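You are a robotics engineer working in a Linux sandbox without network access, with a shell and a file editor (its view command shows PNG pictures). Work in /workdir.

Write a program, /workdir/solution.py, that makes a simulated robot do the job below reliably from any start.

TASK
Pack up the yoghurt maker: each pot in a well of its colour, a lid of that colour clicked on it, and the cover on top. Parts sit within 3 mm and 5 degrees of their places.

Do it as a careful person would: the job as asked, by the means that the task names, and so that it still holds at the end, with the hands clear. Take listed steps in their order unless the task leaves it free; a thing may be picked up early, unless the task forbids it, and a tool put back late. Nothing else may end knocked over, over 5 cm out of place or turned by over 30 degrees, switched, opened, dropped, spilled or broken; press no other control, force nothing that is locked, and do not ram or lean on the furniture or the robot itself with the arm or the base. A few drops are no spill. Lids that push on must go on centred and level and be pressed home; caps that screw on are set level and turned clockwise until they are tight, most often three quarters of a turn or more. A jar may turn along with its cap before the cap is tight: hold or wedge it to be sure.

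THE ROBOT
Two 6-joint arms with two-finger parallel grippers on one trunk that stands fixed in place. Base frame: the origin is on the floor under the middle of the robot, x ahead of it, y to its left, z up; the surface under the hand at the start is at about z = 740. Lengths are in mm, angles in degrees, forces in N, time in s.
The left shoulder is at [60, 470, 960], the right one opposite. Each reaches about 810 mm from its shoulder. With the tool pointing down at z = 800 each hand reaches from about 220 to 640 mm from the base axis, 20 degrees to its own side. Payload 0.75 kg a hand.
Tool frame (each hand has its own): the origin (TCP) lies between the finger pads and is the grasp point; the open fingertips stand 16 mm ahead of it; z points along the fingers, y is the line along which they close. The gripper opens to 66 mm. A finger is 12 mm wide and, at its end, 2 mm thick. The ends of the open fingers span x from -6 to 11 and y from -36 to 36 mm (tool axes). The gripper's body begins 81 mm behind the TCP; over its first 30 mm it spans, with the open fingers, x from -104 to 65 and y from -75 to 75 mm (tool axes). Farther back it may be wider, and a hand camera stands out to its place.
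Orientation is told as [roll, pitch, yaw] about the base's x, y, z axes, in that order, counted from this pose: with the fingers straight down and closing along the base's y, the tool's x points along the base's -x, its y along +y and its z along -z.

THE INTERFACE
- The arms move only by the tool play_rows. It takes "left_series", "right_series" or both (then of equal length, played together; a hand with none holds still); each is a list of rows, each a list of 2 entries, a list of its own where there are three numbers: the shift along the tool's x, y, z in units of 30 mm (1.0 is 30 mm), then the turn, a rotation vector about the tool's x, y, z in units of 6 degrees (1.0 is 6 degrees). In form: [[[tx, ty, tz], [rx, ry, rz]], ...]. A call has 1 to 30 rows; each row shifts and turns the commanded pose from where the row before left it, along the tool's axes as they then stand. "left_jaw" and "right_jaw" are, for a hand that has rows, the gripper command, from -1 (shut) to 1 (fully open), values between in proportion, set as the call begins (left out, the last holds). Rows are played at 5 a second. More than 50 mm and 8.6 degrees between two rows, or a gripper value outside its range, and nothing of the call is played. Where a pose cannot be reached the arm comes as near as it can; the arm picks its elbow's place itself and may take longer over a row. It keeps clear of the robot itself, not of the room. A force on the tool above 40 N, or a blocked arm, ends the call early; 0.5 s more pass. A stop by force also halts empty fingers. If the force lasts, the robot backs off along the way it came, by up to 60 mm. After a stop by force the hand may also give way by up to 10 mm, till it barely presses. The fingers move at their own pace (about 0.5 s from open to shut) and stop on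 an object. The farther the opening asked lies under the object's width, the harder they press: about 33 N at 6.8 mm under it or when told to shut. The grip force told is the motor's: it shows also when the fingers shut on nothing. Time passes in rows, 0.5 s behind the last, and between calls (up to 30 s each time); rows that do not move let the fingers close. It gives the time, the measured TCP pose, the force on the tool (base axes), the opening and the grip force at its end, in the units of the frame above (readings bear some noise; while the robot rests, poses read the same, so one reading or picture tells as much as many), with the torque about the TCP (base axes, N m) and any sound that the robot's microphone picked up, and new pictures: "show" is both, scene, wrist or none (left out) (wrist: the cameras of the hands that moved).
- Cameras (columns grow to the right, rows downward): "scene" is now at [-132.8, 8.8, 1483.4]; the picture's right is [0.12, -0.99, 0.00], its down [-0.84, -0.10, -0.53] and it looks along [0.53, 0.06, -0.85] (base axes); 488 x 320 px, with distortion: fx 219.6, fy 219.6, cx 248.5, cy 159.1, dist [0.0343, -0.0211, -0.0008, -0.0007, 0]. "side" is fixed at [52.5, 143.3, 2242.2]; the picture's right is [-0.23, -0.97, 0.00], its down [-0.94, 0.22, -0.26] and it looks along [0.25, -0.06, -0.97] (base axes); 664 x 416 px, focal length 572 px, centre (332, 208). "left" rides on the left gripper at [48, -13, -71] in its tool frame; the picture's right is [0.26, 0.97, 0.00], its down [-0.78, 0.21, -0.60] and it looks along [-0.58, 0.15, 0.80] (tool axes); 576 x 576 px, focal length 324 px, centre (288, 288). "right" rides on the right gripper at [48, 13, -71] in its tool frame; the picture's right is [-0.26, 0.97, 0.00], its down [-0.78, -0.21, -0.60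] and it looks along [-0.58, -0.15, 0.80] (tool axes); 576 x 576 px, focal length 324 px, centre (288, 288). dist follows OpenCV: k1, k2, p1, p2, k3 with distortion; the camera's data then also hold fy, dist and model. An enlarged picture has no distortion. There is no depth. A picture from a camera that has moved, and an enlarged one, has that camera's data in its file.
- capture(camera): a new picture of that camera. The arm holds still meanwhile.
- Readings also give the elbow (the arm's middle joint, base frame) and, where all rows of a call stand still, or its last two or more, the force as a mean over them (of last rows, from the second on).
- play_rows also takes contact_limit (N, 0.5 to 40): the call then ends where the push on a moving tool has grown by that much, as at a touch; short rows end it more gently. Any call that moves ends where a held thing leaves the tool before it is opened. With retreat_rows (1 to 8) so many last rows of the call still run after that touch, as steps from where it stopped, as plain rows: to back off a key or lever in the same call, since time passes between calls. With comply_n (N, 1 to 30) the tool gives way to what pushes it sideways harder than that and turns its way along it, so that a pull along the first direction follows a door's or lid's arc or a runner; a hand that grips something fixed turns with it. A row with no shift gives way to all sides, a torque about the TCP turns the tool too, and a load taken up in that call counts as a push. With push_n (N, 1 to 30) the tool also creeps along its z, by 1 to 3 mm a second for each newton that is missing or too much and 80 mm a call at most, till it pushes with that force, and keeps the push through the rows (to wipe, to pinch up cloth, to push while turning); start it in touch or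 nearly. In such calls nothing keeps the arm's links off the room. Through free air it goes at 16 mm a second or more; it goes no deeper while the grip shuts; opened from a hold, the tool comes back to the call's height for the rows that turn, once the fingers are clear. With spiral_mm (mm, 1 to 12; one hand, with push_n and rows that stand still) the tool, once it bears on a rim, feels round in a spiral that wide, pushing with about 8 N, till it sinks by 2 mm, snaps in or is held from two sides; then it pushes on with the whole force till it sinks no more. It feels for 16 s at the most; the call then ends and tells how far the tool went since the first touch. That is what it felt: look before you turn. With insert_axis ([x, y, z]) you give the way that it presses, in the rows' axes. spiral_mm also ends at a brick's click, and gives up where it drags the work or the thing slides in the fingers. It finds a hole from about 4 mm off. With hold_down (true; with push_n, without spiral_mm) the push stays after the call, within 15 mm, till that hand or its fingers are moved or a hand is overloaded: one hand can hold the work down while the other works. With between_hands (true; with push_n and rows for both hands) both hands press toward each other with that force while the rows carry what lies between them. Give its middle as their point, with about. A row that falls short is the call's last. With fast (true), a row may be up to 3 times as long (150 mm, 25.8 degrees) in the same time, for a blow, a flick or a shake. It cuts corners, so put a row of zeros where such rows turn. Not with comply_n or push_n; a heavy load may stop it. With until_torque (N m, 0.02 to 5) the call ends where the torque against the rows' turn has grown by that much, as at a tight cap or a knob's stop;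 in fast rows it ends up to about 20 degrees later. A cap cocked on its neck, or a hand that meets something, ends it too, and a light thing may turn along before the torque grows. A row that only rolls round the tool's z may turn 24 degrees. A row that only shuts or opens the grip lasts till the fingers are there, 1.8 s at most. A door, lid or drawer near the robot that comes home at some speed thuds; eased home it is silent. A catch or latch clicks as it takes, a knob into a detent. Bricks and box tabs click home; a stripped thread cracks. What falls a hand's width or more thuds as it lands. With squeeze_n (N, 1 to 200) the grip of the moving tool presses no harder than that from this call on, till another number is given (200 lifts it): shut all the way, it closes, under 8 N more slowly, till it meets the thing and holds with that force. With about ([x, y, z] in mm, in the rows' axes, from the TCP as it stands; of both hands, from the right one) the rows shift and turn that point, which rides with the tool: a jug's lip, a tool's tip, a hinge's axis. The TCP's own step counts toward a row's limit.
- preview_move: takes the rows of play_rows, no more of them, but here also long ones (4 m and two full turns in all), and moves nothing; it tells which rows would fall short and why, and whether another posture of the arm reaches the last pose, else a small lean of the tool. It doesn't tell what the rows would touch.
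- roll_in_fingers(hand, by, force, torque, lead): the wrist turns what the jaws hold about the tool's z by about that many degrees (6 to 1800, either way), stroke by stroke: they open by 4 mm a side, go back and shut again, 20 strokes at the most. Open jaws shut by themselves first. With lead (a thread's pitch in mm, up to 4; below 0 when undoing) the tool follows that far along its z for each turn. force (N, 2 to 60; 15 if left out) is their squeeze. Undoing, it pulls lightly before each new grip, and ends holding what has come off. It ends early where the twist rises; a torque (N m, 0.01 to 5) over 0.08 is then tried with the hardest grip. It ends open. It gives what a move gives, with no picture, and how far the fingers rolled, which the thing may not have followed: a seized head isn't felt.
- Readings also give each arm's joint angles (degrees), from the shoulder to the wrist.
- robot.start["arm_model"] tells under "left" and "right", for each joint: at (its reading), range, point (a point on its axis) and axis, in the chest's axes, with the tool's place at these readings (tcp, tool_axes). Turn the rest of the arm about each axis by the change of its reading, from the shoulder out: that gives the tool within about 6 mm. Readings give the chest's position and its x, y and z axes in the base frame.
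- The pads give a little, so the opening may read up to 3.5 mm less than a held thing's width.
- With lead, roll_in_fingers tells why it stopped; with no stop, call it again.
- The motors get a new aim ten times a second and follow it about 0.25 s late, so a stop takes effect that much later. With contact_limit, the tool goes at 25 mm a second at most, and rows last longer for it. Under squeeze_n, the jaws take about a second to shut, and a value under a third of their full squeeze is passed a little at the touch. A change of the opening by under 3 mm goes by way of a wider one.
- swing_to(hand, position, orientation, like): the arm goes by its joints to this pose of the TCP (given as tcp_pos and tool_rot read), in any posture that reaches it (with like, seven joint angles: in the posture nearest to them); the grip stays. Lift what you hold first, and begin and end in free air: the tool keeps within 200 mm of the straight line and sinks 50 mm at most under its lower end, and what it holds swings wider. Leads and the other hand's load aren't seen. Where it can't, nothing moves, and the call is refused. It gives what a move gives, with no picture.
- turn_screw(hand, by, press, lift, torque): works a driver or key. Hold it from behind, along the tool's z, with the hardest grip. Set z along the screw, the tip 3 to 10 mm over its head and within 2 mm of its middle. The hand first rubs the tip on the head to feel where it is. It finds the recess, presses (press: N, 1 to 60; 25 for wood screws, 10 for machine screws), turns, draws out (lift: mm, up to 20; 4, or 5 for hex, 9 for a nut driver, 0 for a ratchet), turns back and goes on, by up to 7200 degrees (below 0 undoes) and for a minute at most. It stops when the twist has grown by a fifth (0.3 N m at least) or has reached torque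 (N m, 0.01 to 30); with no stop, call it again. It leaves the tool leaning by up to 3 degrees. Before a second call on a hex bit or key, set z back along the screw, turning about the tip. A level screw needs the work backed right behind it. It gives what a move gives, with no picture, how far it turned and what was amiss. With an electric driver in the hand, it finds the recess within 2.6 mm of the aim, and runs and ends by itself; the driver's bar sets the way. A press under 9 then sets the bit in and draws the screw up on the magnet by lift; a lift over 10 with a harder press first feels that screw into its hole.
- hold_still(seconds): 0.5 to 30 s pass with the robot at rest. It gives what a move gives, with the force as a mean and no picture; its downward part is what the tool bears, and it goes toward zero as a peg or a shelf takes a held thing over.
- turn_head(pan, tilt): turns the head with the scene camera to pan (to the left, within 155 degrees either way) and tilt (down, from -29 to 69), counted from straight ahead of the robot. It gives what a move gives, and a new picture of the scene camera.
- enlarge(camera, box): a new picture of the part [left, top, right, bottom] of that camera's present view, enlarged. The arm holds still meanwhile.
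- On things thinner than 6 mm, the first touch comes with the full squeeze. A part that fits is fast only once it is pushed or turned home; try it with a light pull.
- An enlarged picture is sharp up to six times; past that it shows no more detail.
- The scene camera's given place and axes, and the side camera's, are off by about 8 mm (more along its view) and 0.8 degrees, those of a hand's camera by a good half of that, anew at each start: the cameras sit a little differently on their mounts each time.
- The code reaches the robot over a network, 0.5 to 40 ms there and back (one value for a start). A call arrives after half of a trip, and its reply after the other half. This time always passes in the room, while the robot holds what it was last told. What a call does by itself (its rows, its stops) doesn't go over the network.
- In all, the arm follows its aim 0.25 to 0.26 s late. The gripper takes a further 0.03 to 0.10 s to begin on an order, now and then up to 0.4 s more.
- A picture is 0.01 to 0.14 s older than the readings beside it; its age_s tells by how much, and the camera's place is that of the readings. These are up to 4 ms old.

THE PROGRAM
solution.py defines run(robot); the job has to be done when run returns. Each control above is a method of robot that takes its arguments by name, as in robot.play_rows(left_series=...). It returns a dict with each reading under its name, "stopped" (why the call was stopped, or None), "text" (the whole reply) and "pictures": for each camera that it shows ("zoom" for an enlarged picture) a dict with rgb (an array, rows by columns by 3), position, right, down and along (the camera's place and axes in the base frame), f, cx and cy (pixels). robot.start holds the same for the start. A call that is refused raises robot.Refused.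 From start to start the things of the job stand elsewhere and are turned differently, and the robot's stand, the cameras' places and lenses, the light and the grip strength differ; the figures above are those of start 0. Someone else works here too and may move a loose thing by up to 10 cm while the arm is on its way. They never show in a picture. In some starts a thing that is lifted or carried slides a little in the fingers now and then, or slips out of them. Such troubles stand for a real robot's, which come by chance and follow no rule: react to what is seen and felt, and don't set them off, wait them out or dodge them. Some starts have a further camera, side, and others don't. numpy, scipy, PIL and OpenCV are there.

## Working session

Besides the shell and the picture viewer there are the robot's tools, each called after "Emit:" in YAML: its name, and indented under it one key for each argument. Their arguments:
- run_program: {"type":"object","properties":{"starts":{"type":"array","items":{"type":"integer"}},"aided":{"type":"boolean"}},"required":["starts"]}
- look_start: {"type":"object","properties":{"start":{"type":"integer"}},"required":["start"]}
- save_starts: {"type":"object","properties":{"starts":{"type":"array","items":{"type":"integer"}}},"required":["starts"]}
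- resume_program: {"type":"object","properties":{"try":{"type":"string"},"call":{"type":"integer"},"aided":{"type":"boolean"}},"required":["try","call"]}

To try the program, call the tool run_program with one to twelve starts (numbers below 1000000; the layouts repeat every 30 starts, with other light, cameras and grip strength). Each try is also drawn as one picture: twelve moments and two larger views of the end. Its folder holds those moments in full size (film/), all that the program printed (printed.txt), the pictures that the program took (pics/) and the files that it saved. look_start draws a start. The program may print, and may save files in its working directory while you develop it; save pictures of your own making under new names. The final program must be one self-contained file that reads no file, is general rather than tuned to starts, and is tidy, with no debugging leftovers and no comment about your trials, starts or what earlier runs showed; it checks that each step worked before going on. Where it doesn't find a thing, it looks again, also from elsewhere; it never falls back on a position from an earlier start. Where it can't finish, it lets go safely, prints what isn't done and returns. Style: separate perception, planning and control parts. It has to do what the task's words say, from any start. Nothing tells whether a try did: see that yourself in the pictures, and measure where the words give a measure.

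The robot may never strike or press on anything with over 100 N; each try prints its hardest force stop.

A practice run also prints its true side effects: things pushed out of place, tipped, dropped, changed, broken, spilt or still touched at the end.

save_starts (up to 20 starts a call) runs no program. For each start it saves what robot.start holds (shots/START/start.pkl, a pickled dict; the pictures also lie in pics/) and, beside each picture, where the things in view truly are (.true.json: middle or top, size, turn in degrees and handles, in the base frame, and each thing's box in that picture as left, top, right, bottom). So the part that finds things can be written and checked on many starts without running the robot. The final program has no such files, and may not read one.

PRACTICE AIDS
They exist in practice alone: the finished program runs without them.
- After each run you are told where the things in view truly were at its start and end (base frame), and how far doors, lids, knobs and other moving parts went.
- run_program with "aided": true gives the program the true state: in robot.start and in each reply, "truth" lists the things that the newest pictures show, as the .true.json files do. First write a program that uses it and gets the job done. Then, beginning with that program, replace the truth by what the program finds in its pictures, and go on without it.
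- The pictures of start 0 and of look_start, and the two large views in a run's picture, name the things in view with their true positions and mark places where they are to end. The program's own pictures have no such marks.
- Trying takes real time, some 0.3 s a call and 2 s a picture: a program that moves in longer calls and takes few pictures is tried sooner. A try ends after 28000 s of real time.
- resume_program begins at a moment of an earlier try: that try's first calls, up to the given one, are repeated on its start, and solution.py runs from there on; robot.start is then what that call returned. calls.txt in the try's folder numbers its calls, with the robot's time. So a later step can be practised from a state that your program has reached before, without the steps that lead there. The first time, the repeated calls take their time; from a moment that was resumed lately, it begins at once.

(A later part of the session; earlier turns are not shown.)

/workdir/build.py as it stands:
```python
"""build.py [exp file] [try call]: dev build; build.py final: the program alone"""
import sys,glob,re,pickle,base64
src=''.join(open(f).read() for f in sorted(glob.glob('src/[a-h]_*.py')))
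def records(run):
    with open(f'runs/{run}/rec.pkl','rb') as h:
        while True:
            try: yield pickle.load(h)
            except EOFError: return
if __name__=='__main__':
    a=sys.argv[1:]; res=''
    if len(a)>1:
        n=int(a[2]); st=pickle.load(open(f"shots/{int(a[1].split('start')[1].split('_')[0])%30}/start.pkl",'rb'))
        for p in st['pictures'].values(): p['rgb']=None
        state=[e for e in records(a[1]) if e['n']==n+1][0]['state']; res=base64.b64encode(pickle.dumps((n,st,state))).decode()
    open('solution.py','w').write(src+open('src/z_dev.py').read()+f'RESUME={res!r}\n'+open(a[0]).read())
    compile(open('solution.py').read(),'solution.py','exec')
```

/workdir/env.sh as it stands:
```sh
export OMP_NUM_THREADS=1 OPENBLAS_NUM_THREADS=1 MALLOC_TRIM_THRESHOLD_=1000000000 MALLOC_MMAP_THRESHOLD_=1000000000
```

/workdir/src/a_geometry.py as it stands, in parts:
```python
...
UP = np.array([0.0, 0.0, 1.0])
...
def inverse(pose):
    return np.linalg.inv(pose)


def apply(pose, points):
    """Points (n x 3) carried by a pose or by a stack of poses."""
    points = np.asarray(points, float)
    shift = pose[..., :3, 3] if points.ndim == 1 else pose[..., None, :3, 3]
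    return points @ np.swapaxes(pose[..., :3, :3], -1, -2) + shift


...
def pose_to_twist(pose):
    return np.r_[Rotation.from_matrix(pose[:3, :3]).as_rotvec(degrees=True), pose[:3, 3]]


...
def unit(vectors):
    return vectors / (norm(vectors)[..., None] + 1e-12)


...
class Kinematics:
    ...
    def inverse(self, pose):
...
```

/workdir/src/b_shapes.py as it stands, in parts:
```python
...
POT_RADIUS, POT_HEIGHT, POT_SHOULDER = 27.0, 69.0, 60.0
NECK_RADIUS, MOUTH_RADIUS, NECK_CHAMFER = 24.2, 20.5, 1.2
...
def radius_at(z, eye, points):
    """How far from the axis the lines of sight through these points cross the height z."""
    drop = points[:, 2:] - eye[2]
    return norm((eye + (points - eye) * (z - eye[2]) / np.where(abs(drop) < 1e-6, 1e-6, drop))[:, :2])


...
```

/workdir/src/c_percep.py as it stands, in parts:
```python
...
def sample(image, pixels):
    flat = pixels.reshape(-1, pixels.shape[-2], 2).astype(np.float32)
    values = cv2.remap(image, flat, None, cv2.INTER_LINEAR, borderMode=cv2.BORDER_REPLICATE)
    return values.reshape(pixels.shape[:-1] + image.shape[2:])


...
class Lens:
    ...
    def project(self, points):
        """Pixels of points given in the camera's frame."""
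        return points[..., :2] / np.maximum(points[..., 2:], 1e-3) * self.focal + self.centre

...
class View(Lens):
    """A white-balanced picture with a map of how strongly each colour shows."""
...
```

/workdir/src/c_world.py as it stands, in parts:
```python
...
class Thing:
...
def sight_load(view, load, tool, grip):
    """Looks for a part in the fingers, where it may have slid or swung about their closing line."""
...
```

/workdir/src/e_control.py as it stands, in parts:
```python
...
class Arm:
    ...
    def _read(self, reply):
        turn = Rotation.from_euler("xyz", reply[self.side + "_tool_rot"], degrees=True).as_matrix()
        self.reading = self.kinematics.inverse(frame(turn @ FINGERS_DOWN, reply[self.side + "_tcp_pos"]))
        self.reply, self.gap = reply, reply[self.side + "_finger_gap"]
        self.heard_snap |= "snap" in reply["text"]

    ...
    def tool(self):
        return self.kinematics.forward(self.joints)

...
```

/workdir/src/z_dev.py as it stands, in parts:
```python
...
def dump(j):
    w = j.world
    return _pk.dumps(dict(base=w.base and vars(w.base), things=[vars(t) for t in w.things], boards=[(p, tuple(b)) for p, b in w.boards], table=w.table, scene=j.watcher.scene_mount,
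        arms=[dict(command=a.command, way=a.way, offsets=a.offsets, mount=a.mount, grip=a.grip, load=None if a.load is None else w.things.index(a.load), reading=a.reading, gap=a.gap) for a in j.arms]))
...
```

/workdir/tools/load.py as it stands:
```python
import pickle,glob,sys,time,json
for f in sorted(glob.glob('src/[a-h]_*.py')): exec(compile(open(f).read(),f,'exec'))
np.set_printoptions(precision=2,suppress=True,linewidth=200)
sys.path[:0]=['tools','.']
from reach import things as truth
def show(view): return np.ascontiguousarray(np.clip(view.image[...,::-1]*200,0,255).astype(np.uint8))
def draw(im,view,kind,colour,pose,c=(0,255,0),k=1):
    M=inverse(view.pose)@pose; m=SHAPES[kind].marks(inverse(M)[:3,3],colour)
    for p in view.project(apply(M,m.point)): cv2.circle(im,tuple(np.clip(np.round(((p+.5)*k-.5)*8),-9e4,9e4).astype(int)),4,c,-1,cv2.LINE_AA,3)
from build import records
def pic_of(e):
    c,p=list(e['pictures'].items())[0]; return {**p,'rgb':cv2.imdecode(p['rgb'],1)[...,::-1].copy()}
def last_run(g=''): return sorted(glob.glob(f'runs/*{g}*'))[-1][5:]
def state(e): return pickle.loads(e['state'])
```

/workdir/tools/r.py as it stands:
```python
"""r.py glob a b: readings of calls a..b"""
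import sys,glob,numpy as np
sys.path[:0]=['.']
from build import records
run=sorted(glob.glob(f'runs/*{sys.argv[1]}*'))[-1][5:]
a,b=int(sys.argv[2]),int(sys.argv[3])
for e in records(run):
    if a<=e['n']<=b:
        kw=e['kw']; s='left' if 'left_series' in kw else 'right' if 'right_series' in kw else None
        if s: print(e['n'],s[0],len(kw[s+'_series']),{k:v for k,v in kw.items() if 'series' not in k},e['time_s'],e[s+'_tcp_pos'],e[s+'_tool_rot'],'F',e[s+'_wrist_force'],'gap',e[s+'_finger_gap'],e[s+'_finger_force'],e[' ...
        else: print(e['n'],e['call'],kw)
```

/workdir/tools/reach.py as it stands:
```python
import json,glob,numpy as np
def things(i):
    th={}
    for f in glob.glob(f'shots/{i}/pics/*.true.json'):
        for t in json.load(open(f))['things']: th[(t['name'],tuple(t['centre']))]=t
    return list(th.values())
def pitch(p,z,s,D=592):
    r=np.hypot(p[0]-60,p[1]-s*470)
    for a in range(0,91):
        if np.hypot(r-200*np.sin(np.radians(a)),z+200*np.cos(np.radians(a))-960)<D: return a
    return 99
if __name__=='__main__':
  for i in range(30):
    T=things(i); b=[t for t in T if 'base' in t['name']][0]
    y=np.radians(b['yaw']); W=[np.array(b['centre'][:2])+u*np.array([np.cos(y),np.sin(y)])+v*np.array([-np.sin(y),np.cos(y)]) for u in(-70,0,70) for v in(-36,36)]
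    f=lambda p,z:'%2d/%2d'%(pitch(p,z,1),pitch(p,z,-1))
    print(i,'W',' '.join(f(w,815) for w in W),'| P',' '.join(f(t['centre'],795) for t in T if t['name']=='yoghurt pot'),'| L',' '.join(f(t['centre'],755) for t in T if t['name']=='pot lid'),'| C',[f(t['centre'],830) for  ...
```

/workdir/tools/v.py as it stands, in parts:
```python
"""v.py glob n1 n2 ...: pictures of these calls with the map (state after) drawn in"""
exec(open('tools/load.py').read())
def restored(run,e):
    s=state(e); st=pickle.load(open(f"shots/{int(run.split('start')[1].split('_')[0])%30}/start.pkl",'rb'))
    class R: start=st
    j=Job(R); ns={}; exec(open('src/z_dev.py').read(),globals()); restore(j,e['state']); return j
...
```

View /workdir/views/a.png

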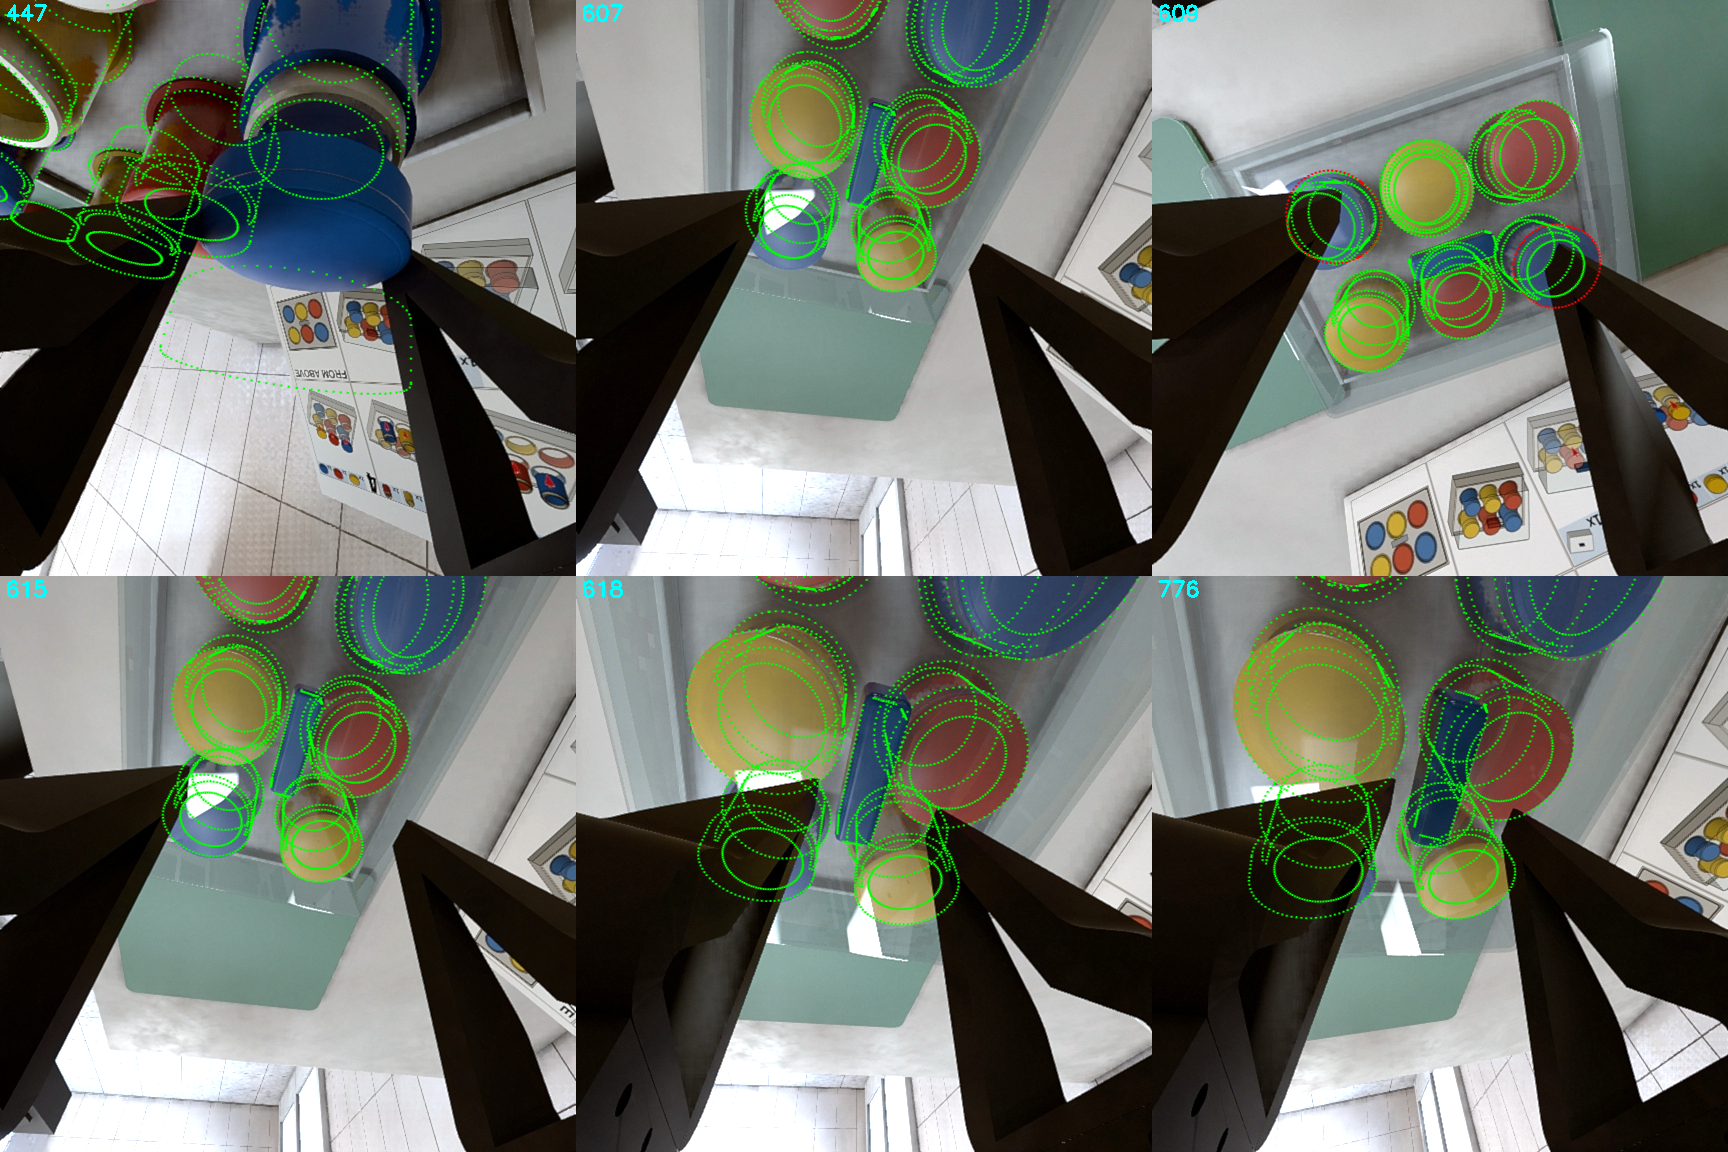

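```bash
cd /workdir && . ./env.sh && ./L 018_start3 170 | tail -6; ./L 018_start5 170 | awk '$1>=122 && $1<260' | grep -v "  down\|  gap" | cut -c1-150 | head -60;  python tools/r.py 018_start4 131 137;  python tools/r.py 018_start4 155 400 | grep stopped | head -3 | cut -c1-200; python tools/r.py 018_start5 155 400 | grep stopped | head -5 | cut -c1-200
```

```text
235   floor [ 0.47 -0.48  1.01]
240   look 0.3s 3 lost [] base [-0.2  0.4 -0.2] yellow pot [-0.5  0.7 -1.1] red pot [-17.8   5.3   0.1]
240   left [-0.49 -0.37 55.99  0.75 -0.12 -0.83] True
240 MOVE right red pot None [480.  30. 748.] 10.77 52.50
243   look 0.1s 1 lost [] red pot [6.7 8.9 3.3]
244 END pot
123   look 0.2s 3 lost [] blue pot [-0.2  0.1  0.3]
128   in hand [ 0.06 -0.04 -0.    0.38 -0.04  0.14] (0.94 0.83)
128   look 0.2s 2 lost [] base [0. 0. 0.]
130   in hand [ 0.03 -0.07 -0.    0.13  0.02 -0.03] (0.93 0.79)
130   look 0.1s 1 lost [] base [0. 0. 0.]
131   settled 0 [-0.67  0.29 -0.21]
132   enter [-0.24 -1.15  3.48]
133   floor [ 0.23 -0.76  0.3 ]
138   look 0.2s 3 lost [] base [-1.5 -3.3 -1. ] blue pot [-1.  -2.9 -1.1]
138   left [ -0.02  -0.18 142.05  -0.15   0.35  -0.82] True
138 MOVE right blue pot None [300. 130. 740.] 6.22 20.00
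140   look 0.1s 2 lost [] blue pot [-1.1  0.2  0.3]
142   look 0.2s 1 lost [] blue pot [0.2 0.  0.2]
148   in hand [ 0.05  0.   -0.   -0.21 -0.01 -0.06] (0.94 0.84)
148   look 0.3s 3 lost [] base [0. 0. 0.] cover [10.4 14.1  0.6]
150   settled 1 [-0.23 -0.79 -0.8 ]
151   touch [ 0.01 -1.31  1.19]
158   look 0.4s 5 lost [] base [0.1 0.5 0.3] blue pot [-0.1  0.6 -0.6]
158 MOVE left blue pot 2 False 0.36 -0.00
161   look 0.5s 7 lost [] base [1.9 1.2 0. ] blue pot [ 1.9  1.2 -1. ]
163   look 0.4s 6 lost [] base [-0.2 -0.2  0.2] blue lid [  7.2 -10.8  -2.7] blue pot [-0.1 -0.1  0.8]
167 SETBACK the left arm was stopped: stopped in row 11 (left hand): the held thing left the tool; the commanded pose is now the measured one
170   look 0.5s 7 lost ['blue pot'] base [-0.6  1.2  0. ] yellow pot [-10.6   7.5  -0.6]
178   survey ['blue pot'] False
180   look 0.1s 1 lost ['blue pot']
182   look 0.3s 3 lost ['blue pot'] base [0. 0. 0.]
185   look 0.2s 1 lost ['blue pot'] base [-0.9  0.7 -0.4]
187   look 0.1s 1 lost ['blue pot']
189   look 0.1s 0 lost ['blue pot']
190 SETBACK the left arm was stopped: stopped in row 9 (left hand): the arm was blocked (hand on something outside); the commanded pose is now the mea
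192   look 0.4s 4 lost ['blue pot'] base [ 1.1 -1.6  0.2]
200   survey ['blue pot'] False
202   look 0.1s 1 lost ['blue pot']
204   look 0.3s 2 lost ['blue pot']
207   look 0.2s 1 lost ['blue pot'] base [-0.8  1.5 -0.1]
209   look 0.1s 1 lost ['blue pot']
211   look 0.1s 0 lost ['blue pot']
212 SETBACK the left arm was stopped: stopped in row 8 (left hand): the force on the tool passed its limit at 40 N (the readings are from after the st
214   look 0.4s 5 lost ['blue pot'] base [ 1.  -1.1  0.3]
222   survey ['blue pot'] False
224   look 0.1s 1 lost ['blue pot']
226   look 0.2s 2 lost ['blue pot']
229   look 0.2s 1 lost ['blue pot'] base [-1.2  1.6 -0.2]
231   look 0.1s 1 lost ['blue pot']
233   look 0.1s 0 lost ['blue pot']
234 SETBACK the left arm was stopped: stopped in row 8 (left hand): the arm was blocked (hand on something outside); the commanded pose is now the mea
236   look 0.3s 5 lost ['blue pot'] base [ 1.  -1.6  0.1]
244   survey ['blue pot'] False
246   look 0.1s 1 lost ['blue pot']
248   look 0.3s 2 lost ['blue pot']
251   look 0.1s 1 lost ['blue pot'] base [-1.   1.  -0.2]
253   look 0.1s 1 lost ['blue pot']
255   look 0.1s 0 lost ['blue pot']
256 SETBACK the left arm was stopped: stopped in row 8 (left hand): the arm was blocked (hand on something outside); the commanded pose is now the mea
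258   look 0.2s 5 lost ['blue pot'] base [ 1.4 -0.8  0.2]
131 l 4 {'left_jaw': -1.0} 253.6 [556.5, 77.9, 816.7] [1.2, -18.4, -41.2] F [-2.4, 2.0, 3.3] gap 53.2 33.1  
132 l 6 {} 255.8 [555.5, 78.7, 847.9] [1.1, -18.4, -41.1] F [9.8, -8.0, -2.7] gap 47.0 32.5  
133 l 10 {} 258.4 [559.4, 83.8, 890.7] [0.9, -18.6, -40.4] F [1.1, -1.5, 2.2] gap 47.0 32.0  
134 l 1 {'show': 'wrist'} 259.1 [559.4, 83.9, 890.5] [0.9, -18.5, -40.4] F [1.2, -1.2, 1.6] gap 47.0 31.8  
135 l 4 {'left_jaw': 1.0} 260.9 [559.3, 84.4, 889.1] [1.0, -18.3, -40.4] F [-7.5, 5.4, 1.0] gap 66.1 0.0  
136 l 6 {} 262.6 [559.0, 83.7, 927.3] [0.7, -18.2, -40.3] F [0.6, -1.0, -3.2] gap 66.1 0.0  
137 l 8 {} 264.8 [477.3, 121.9, 898.2] [0.6, -3.4, -40.3] F [9.7, -7.6, -1.2] gap 66.1 0.1  
158 l 11 {} 299.9 [563.7, 670.4, 925.5] [0.1, 3.6, 22.0] F [-5.9, -3.1, -2.1] gap 66.1 0.1 stopped in row 5 (left hand): the force on the tool passed its limit at 40 N (the readings are from after the
180 l 11 {} 340.8 [594.3, 674.8, 916.3] [-0.8, -5.1, 24.1] F [-5.0, -1.9, -1.8] gap 66.1 0.1 stopped in row 8 (left hand): the arm was blocked (hand on something outside); the commanded pose is now th
203 l 11 {} 383.0 [588.0, 673.2, 921.9] [-1.0, -3.1, 23.9] F [6.4, 1.6, 1.2] gap 66.1 0.0 stopped in row 7 (left hand): the force on the tool passed its limit at 40 N (the readings are from after the 
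167 l 20 {} 329.0 [350.1, 114.5, 927.0] [-2.4, 0.2, -52.5] F [6.1, -7.1, -1.1] gap 0.3 25.7 stopped in row 11 (left hand): the held thing left the tool; the commanded pose is now the measured one ['he
190 l 11 {} 367.5 [597.0, 681.9, 927.3] [-4.4, -9.1, 28.6] F [-8.1, -3.2, -1.1] gap 65.9 0.0 stopped in row 9 (left hand): the arm was blocked (hand on something outside); the commanded pose is now th
212 l 11 {} 407.6 [597.5, 681.7, 928.8] [-4.4, -8.9, 28.5] F [-3.3, -1.6, -0.9] gap 65.9 0.1 stopped in row 8 (left hand): the force on the tool passed its limit at 40 N (the readings are from after t
234 l 11 {} 447.5 [596.6, 681.4, 929.2] [-4.5, -8.7, 28.2] F [-5.5, -3.0, -1.6] gap 65.9 0.1 stopped in row 8 (left hand): the arm was blocked (hand on something outside); the commanded pose is now th
256 l 11 {} 487.1 [596.9, 681.7, 928.1] [-4.5, -9.3, 28.7] F [-6.4, -3.5, -1.6] gap 65.9 0.0 stopped in row 8 (left hand): the arm was blocked (hand on something outside); the commanded pose is now th
```

View /workdir/runs/018_start5/film.png

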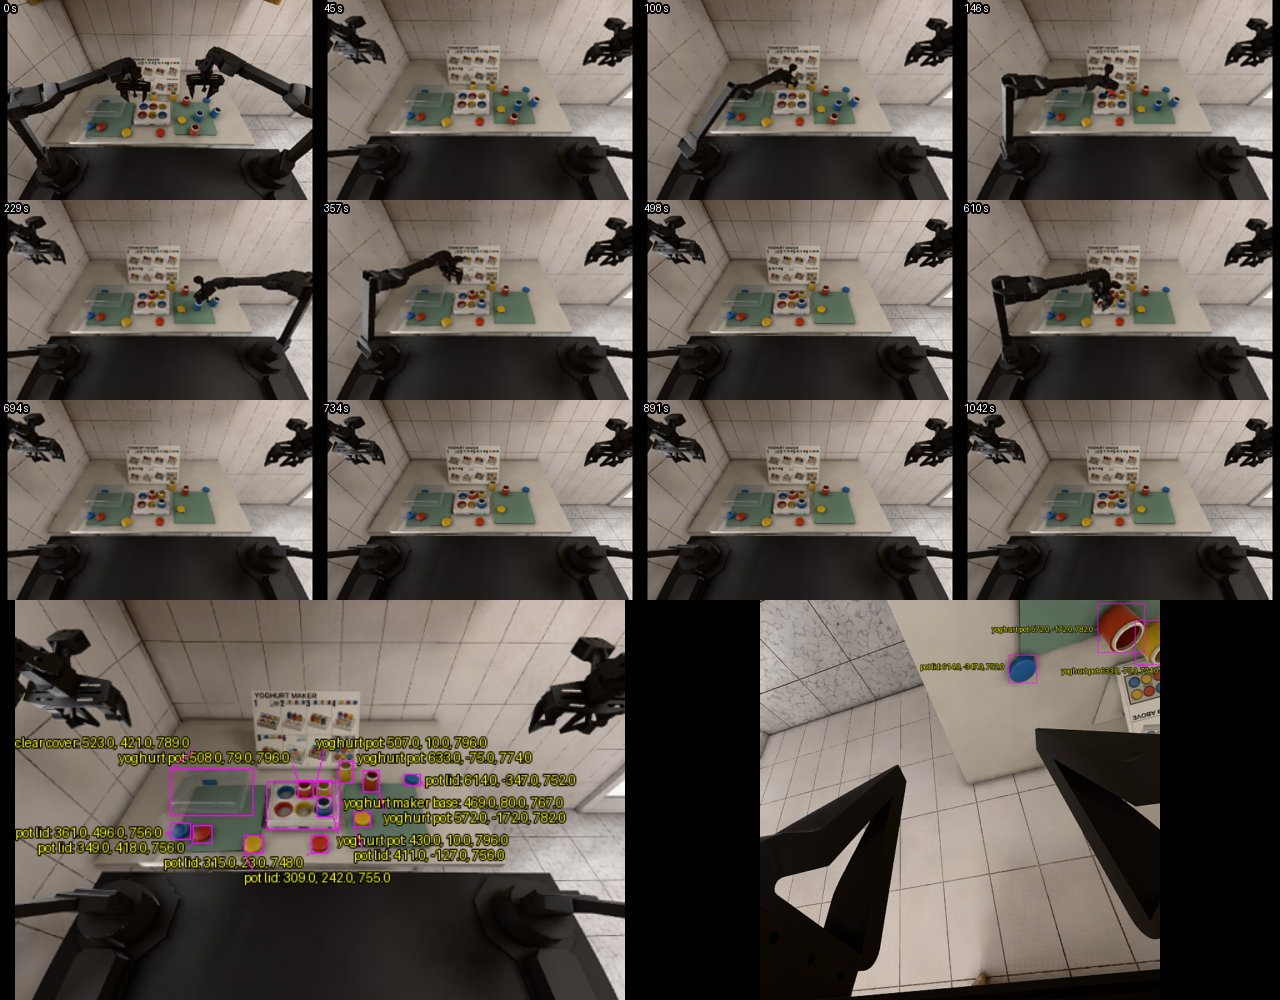

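```bash
cd /workdir && . ./env.sh
cat > tools/ih.py <<'EOF'
"""ih.py globs: collects in-hand pictures into /tmp/ih.pkl"""
exec(open('tools/v.py').read().split("if __name__")[0])
out=[]
for g in sys.argv[1:]:
  for d in sorted(glob.glob(f'runs/*{g}*')):
    run=d[5:]; k=0
    for e in records(run):
        if e['call']=='play_rows' and e['pictures'] and 'state' in e:
            s=state(e); c=list(e['pictures'])[0]; a=s['arms'][c=='right']
            if a['load'] is not None:
                k+=1
                if k>45: break
                j=restored(run,e); arm=j.arms[c=='right']; arm._read(e)
                out.append(dict(run=run,n=e['n'],e={'pictures':e['pictures']},cam=arm.tool@arm.mount,tool=arm.tool,grip=arm.grip,kind=arm.load.kind,colour=arm.load.colour,gap=arm.gap))
pickle.dump(out,open('/tmp/ih.pkl','wb')); print(len(out))
EOF
python tools/ih.py 017 018 && cat > tools/ih2.py <<'EOF'
exec(open('tools/load.py').read())
D=pickle.load(open('/tmp/ih.pkl','rb')); kind=sys.argv[1]; res=[]
for d in D:
    if d['kind']!=kind: continue
    v=View(pic_of(d['e']),d['cam']); t=Thing(d['kind'],d['colour'],None,0); s=sight_load(v,t,d['tool'],d['grip'])
    res.append((s.support,d,s))
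res.sort(key=lambda r:r[0]); print(len(res),np.percentile([r[0] for r in res],[0,5,10,25,50,75]))
ims=[]; seen=set()
for sup,d,s in res:
    key=(d['run'],d['n']//8)
    if key in seen: continue
    seen.add(key); v=View(pic_of(d['e']),d['cam']); im=show(v)
    if s.pose is not None: draw(im,v,d['kind'],d['colour'],s.pose); tw=pose_to_twist(d['grip']@inverse(d['tool'])@s.pose)
    else: tw=None
    print(d['run'],d['n'],'%.2f %.2f'%(s.support,s.shown),d['gap'],tw)
    im=im[:470,60:530].copy(); cv2.putText(im,d['run'][-3:]+' '+str(d['n']),(5,20),0,.7,(255,255,0),2); ims.append(im)
    if len(ims)==8: break
while len(ims)<8: ims.append(ims[0]*0)
cv2.imwrite('views/a.png',np.vstack([np.hstack(ims[:4]),np.hstack(ims[4:])]))
EOF
python tools/ih2.py pot
```

```text
161
119 [0.24 0.59 0.64 0.66 0.71 0.81]
018_start4 134 0.24 0.82 47.0 [ -0.01 -32.34  -0.    26.12  -0.38   2.28]
018_start5 70 0.46 0.91 53.4 [ 0.06 -0.9   0.    1.72  0.42  0.42]
018_start5 73 0.51 0.96 53.2 [-0.02  0.91 -0.    2.06 -0.06 -1.79]
017_start1 51 0.53 0.97 53.3 [-0.04 -0.37 -0.    0.48 -0.06 -0.04]
018_start2 289 0.56 0.91 53.1 [ 0.15 -4.37 -0.    1.26  0.32  2.08]
018_start3 229 0.59 0.93 53.0 [ 0.13  0.02  0.    0.    0.17 -0.  ]
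018_start2 75 0.60 0.96 52.8 [-0.15 -0.51  0.    0.48  0.33  0.25]
018_start3 74 0.60 0.94 52.8 [ 0.19  0.06 -0.   -0.06  0.22  0.01]
```

View /workdir/views/a.png

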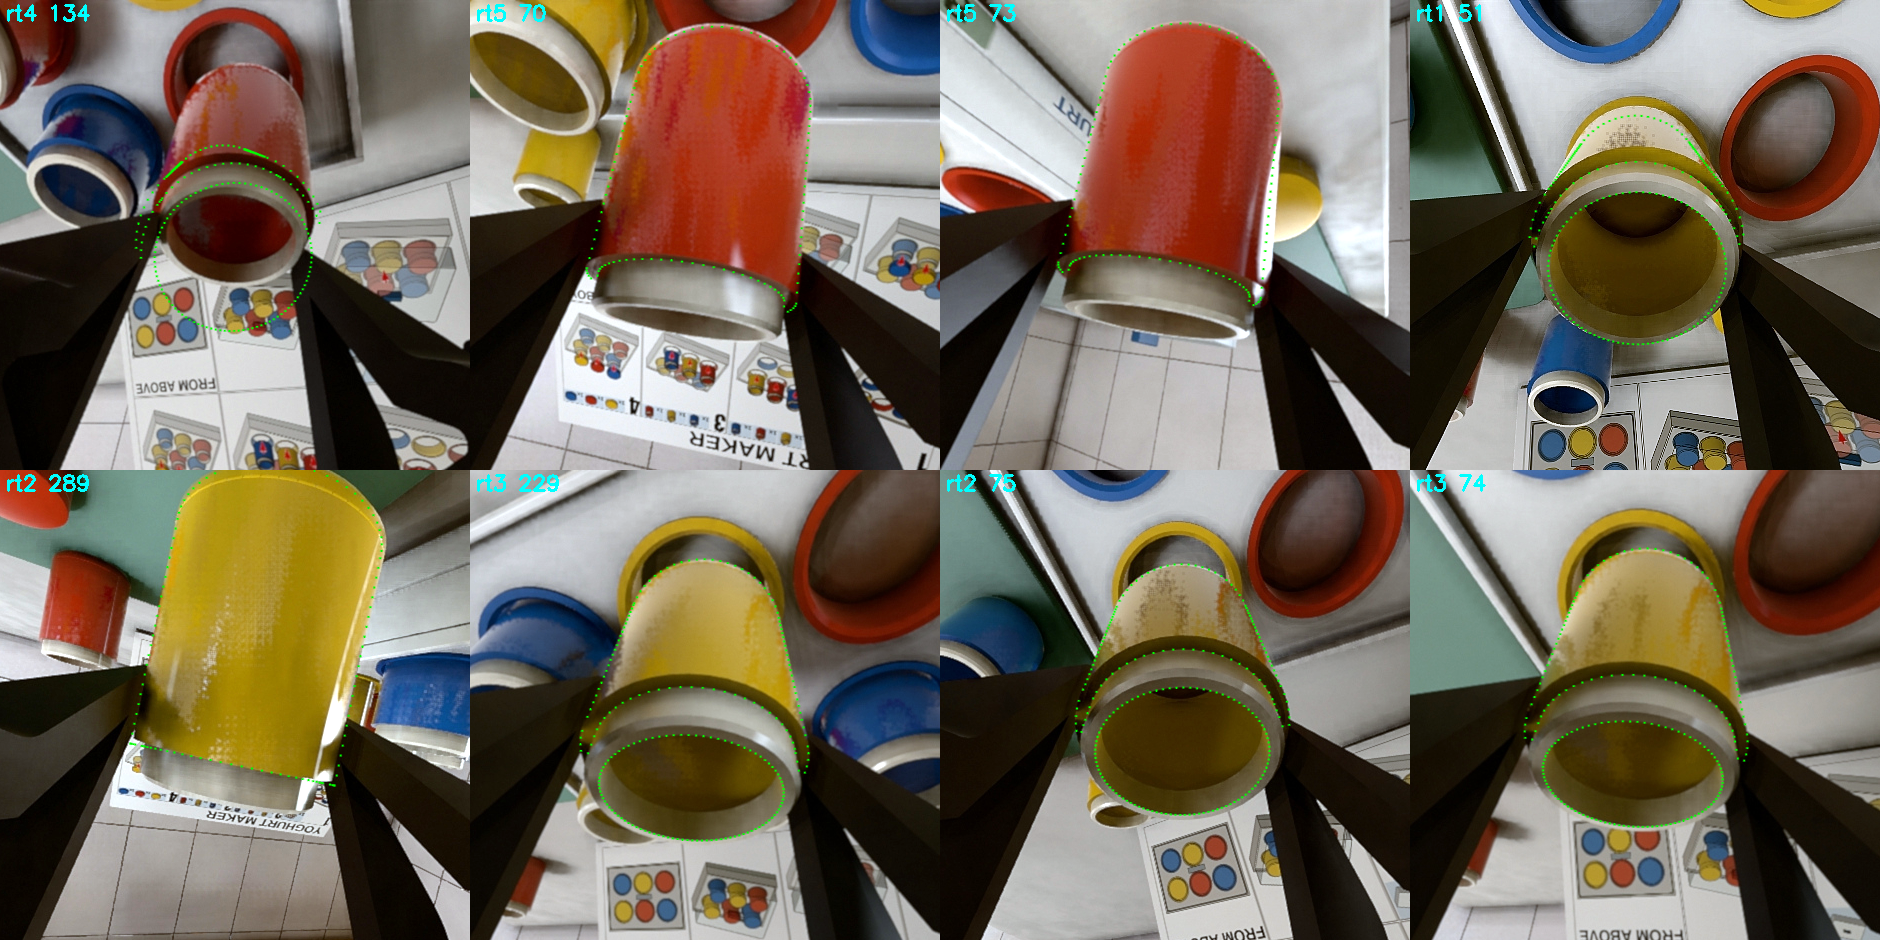

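```bash
cd /workdir && . ./env.sh && python tools/ih2.py cover | head -4 && cp views/a.png views/b.png && python tools/ih2.py lid && python -c "
import cv2,numpy as np
a=cv2.imread('views/a.png');b=cv2.imread('views/b.png');cv2.imwrite('views/a.png',cv2.resize(np.vstack([a[:470],b[:470]]),None,fx=.85,fy=.85,interpolation=cv2.INTER_AREA))"
```

```text
12 [0.69 0.71 0.72 0.74 0.75 0.79]
018_start2 644 0.69 0.72 13.3 [-0.06  0.3   0.15 -0.44 -0.12  0.16]
018_start2 711 0.74 0.68 13.7 [-0.15  2.24  0.19 -2.82  0.31  5.73]
018_start2 747 0.74 0.69 13.5 [-0.16  2.88  0.23 -4.81  0.26  6.33]
30 [0.42 0.6  0.75 0.79 0.84 0.88]
018_start2 447 0.42 0.76 56.0 [-0.15  0.61 -0.    0.02 -0.05 -0.4 ]
018_start2 469 0.71 0.82 56.1 [-0.16 -3.41 -0.    0.32  0.15  0.13]
018_start6 360 0.75 0.76 55.5 [ 0.09 -0.54  0.    0.6   0.07  0.07]
018_start2 517 0.75 0.77 55.6 [-0.23 -0.74  0.    1.04  0.23  1.09]
018_start6 407 0.76 0.85 55.5 [ 0.02 -1.23 -0.   -1.26  0.13  0.15]
018_start6 318 0.77 0.82 55.7 [ 0.19 -0.22  0.    0.79  0.22 -0.12]
018_start2 401 0.79 0.85 55.6 [-0.04 -0.02 -0.   -0.02  0.04 -0.  ]
018_start2 423 0.81 0.80 56.1 [ 0.12 -0.63  0.   -0.28  0.42  0.22]
```

View /workdir/views/a.png

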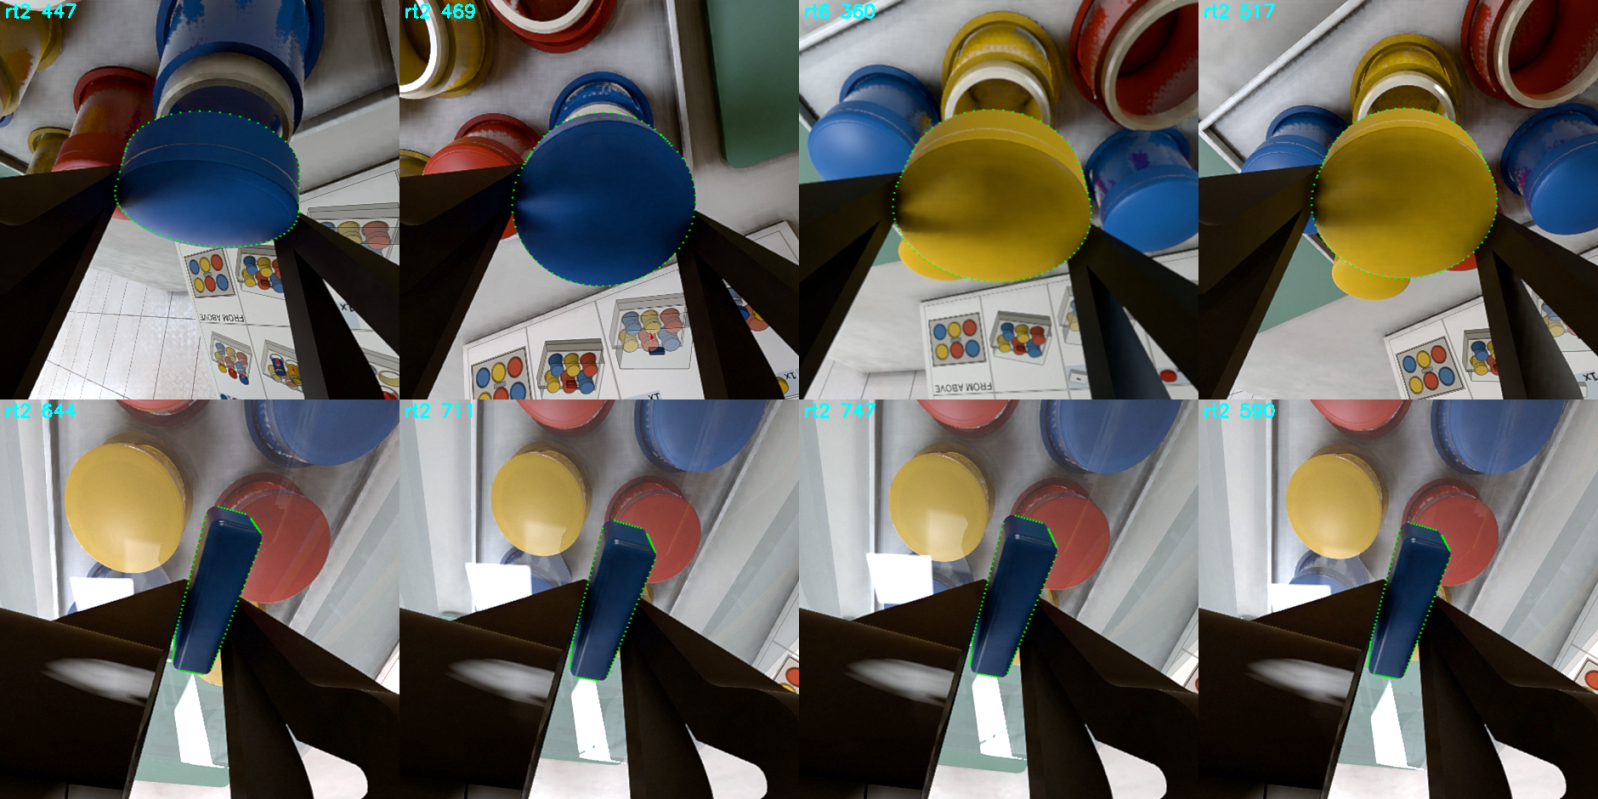

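```bash
cd /workdir && . ./env.sh && cat tools/reach.py | head -30; python - <<'EOF'
import json,glob,numpy as np
for s in range(30):
    T={}
    for f in glob.glob(f'shots/{s}/pics/*.true.json'):
        d=json.load(open(f)); d=d if isinstance(d,list) else d.get('things',d)
        for t in d: T[(t['name'],tuple(np.round(t.get('middle',t.get('top')))))]=t
    L=[t for k,t in T.items() if 'leaflet' in k[0]]; B=[t for k,t in T.items() if 'base' in k[0]][0]; bo=sorted(t['middle'][1] for k,t in T.items() if 'board' in k[0])
    P=np.array([t['middle'] for k,t in T.items() if 'pot' in k[0]])
    if s==0: print(L[0] if L else None)
    if s%2==0: print(s,'base',B['middle'][:2],'boards',bo,'leaf',L and (L[0]['middle'],L[0]['size']),'x',P[:,0].min(),P[:,0].max(),'y',P[:,1].min(),P[:,1].max())
EOF
```

```text
import json,glob,numpy as np
def things(i):
    th={}
    for f in glob.glob(f'shots/{i}/pics/*.true.json'):
        for t in json.load(open(f))['things']: th[(t['name'],tuple(t['centre']))]=t
    return list(th.values())
def pitch(p,z,s,D=592):
    r=np.hypot(p[0]-60,p[1]-s*470)
    for a in range(0,91):
        if np.hypot(r-200*np.sin(np.radians(a)),z+200*np.cos(np.radians(a))-960)<D: return a
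    return 99
if __name__=='__main__':
  for i in range(30):
    T=things(i); b=[t for t in T if 'base' in t['name']][0]
    y=np.radians(b['yaw']); W=[np.array(b['centre'][:2])+u*np.array([np.cos(y),np.sin(y)])+v*np.array([-np.sin(y),np.cos(y)]) for u in(-70,0,70) for v in(-36,36)]
    f=lambda p,z:'%2d/%2d'%(pitch(p,z,1),pitch(p,z,-1))
    print(i,'W',' '.join(f(w,815) for w in W),'| P',' '.join(f(t['centre'],795) for t in T if t['name']=='yoghurt pot'),'| L',' '.join(f(t['centre'],755) for t in T if t['name']=='pot lid'),'| C',[f(t['centre'],830) for t in T if 'cover' in t['name']],f(b['centre'],870))AttributeError: 'NoneType' object has no attribute 'rint'

The above exception was the direct cause of the following exception:

Traceback (most recent call last):
  File "<stdin>", line 6, in <module>
TypeError: loop of ufunc does not support argument 0 of type NoneType which has no callable rint method
```

```bash
cd /workdir && . ./env.sh && python - <<'EOF'
import sys; sys.path[:0]=['tools']
from reach import things
import numpy as np
for s in range(30):
    T=things(s)
    L=[t for t in T if 'leaflet' in t['name']]; B=[t for t in T if 'base' in t['name']][0]; bo=sorted(round(t['centre'][1]) for t in T if 'board' in t['name'])
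    P=np.array([t['centre'] for t in T if 'pot' in t['name']])
    if s==1: print(L[0])
    if L:
        l=np.array(L[0]['centre']); near=P[abs(P[:,1]-l[1])<220]
        print(s,'base',B['centre'][:2],bo,'leaf',L[0]['centre'][:2],round(L[0]['yaw']),'x',P[:,0].min(),P[:,0].max(),'near',near[:,0].max(),'y',P[:,1].min(),P[:,1].max())
EOF
```

```text
{'name': 'yoghurt maker leaflet', 'centre': [786.0, 323.0, 873.0], 'size': [420.0, 193.0, 265.0], 'yaw': -92.0, 'tilt': 0, 'foot_top_z': [740.0, 1005.0], 'box': [0, 276, 362, 576]}
1 base [469.0, 330.0] [40] leaf [786.0, 323.0] -92 x 316.0 633.0 near 633.0 y -167.0 881.0
3 base [473.0, 229.0] [-60] leaf [779.0, 230.0] -90 x 309.0 724.0 near 323.0 y -227.0 538.0
28 base [419.0, 130.0] [-160] leaf [731.0, 163.0] -87 x 270.0 591.0 near 314.0 y -396.0 530.0
```

```bash
cd /workdir && . ./env.sh && cp -r src src_v1 && cat > /tmp/t.py <<'EOF'
exec(open('tools/load.py').read())
D=pickle.load(open('/tmp/ih.pkl','rb')); out=[]
for d in D[::2]:
    if d['kind']!='pot': continue
    v=View(pic_of(d['e']),d['cam']); t=Thing(d['kind'],d['colour'],None,0); s=sight_load(v,t,d['tool'],d['grip'])
    if s.support<0.7: continue
    M=inverse(v.pose)@s.pose; eye=inverse(M)[:3,3]
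    zs=np.arange(54,69,0.25); way=unit(-eye*[1,1,0]); pts=way*MOUTH_RADIUS+zs[:,None]*UP
    if radius_at(POT_HEIGHT,eye,pts[:1])[0]>MOUTH_RADIUS-1: continue
    p=np.log(sample(v.image,v.project(apply(M,pts))[None])[0].min(1)+.03); g=p[2:]-p[:-2]; out.append((zs[1:-1][g.argmax()],round(float(p[-12]-p[8]),1),d['colour']))
print(out)
EOF
python /tmp/t.py | sed 's/np.float64//g'
```

```text
[((59.75), 0.6, 0), ((68.5), 1.1, 2), ((59.75), 1.2, 2), ((59.75), 1.0, 1), ((60.0), 1.7, 2), ((60.25), 1.8, 2), ((60.0), 1.7, 2), ((60.0), 1.5, 2), ((60.0), 1.5, 2), ((59.75), 1.8, 2), ((60.0), 1.7, 2), ((60.0), 1.1, 0), ((68.5), 1.4, 2), ((60.0), 1.3, 1), ((68.5), 1.3, 0), ((68.5), 0.7, 0), ((60.0), 1.5, 2), ((68.5), 1.3, 2), ((58.75), 1.8, 0), ((68.5), 1.0, 0), ((59.75), 1.8, 1), ((59.5), 2.1, 0), ((59.75), 2.3, 2), ((60.0), 1.6, 1), ((59.75), 1.2, 0), ((60.0), 1.5, 1), ((60.0), 1.8, 1), ((59.75), 1.8, 0)]
```

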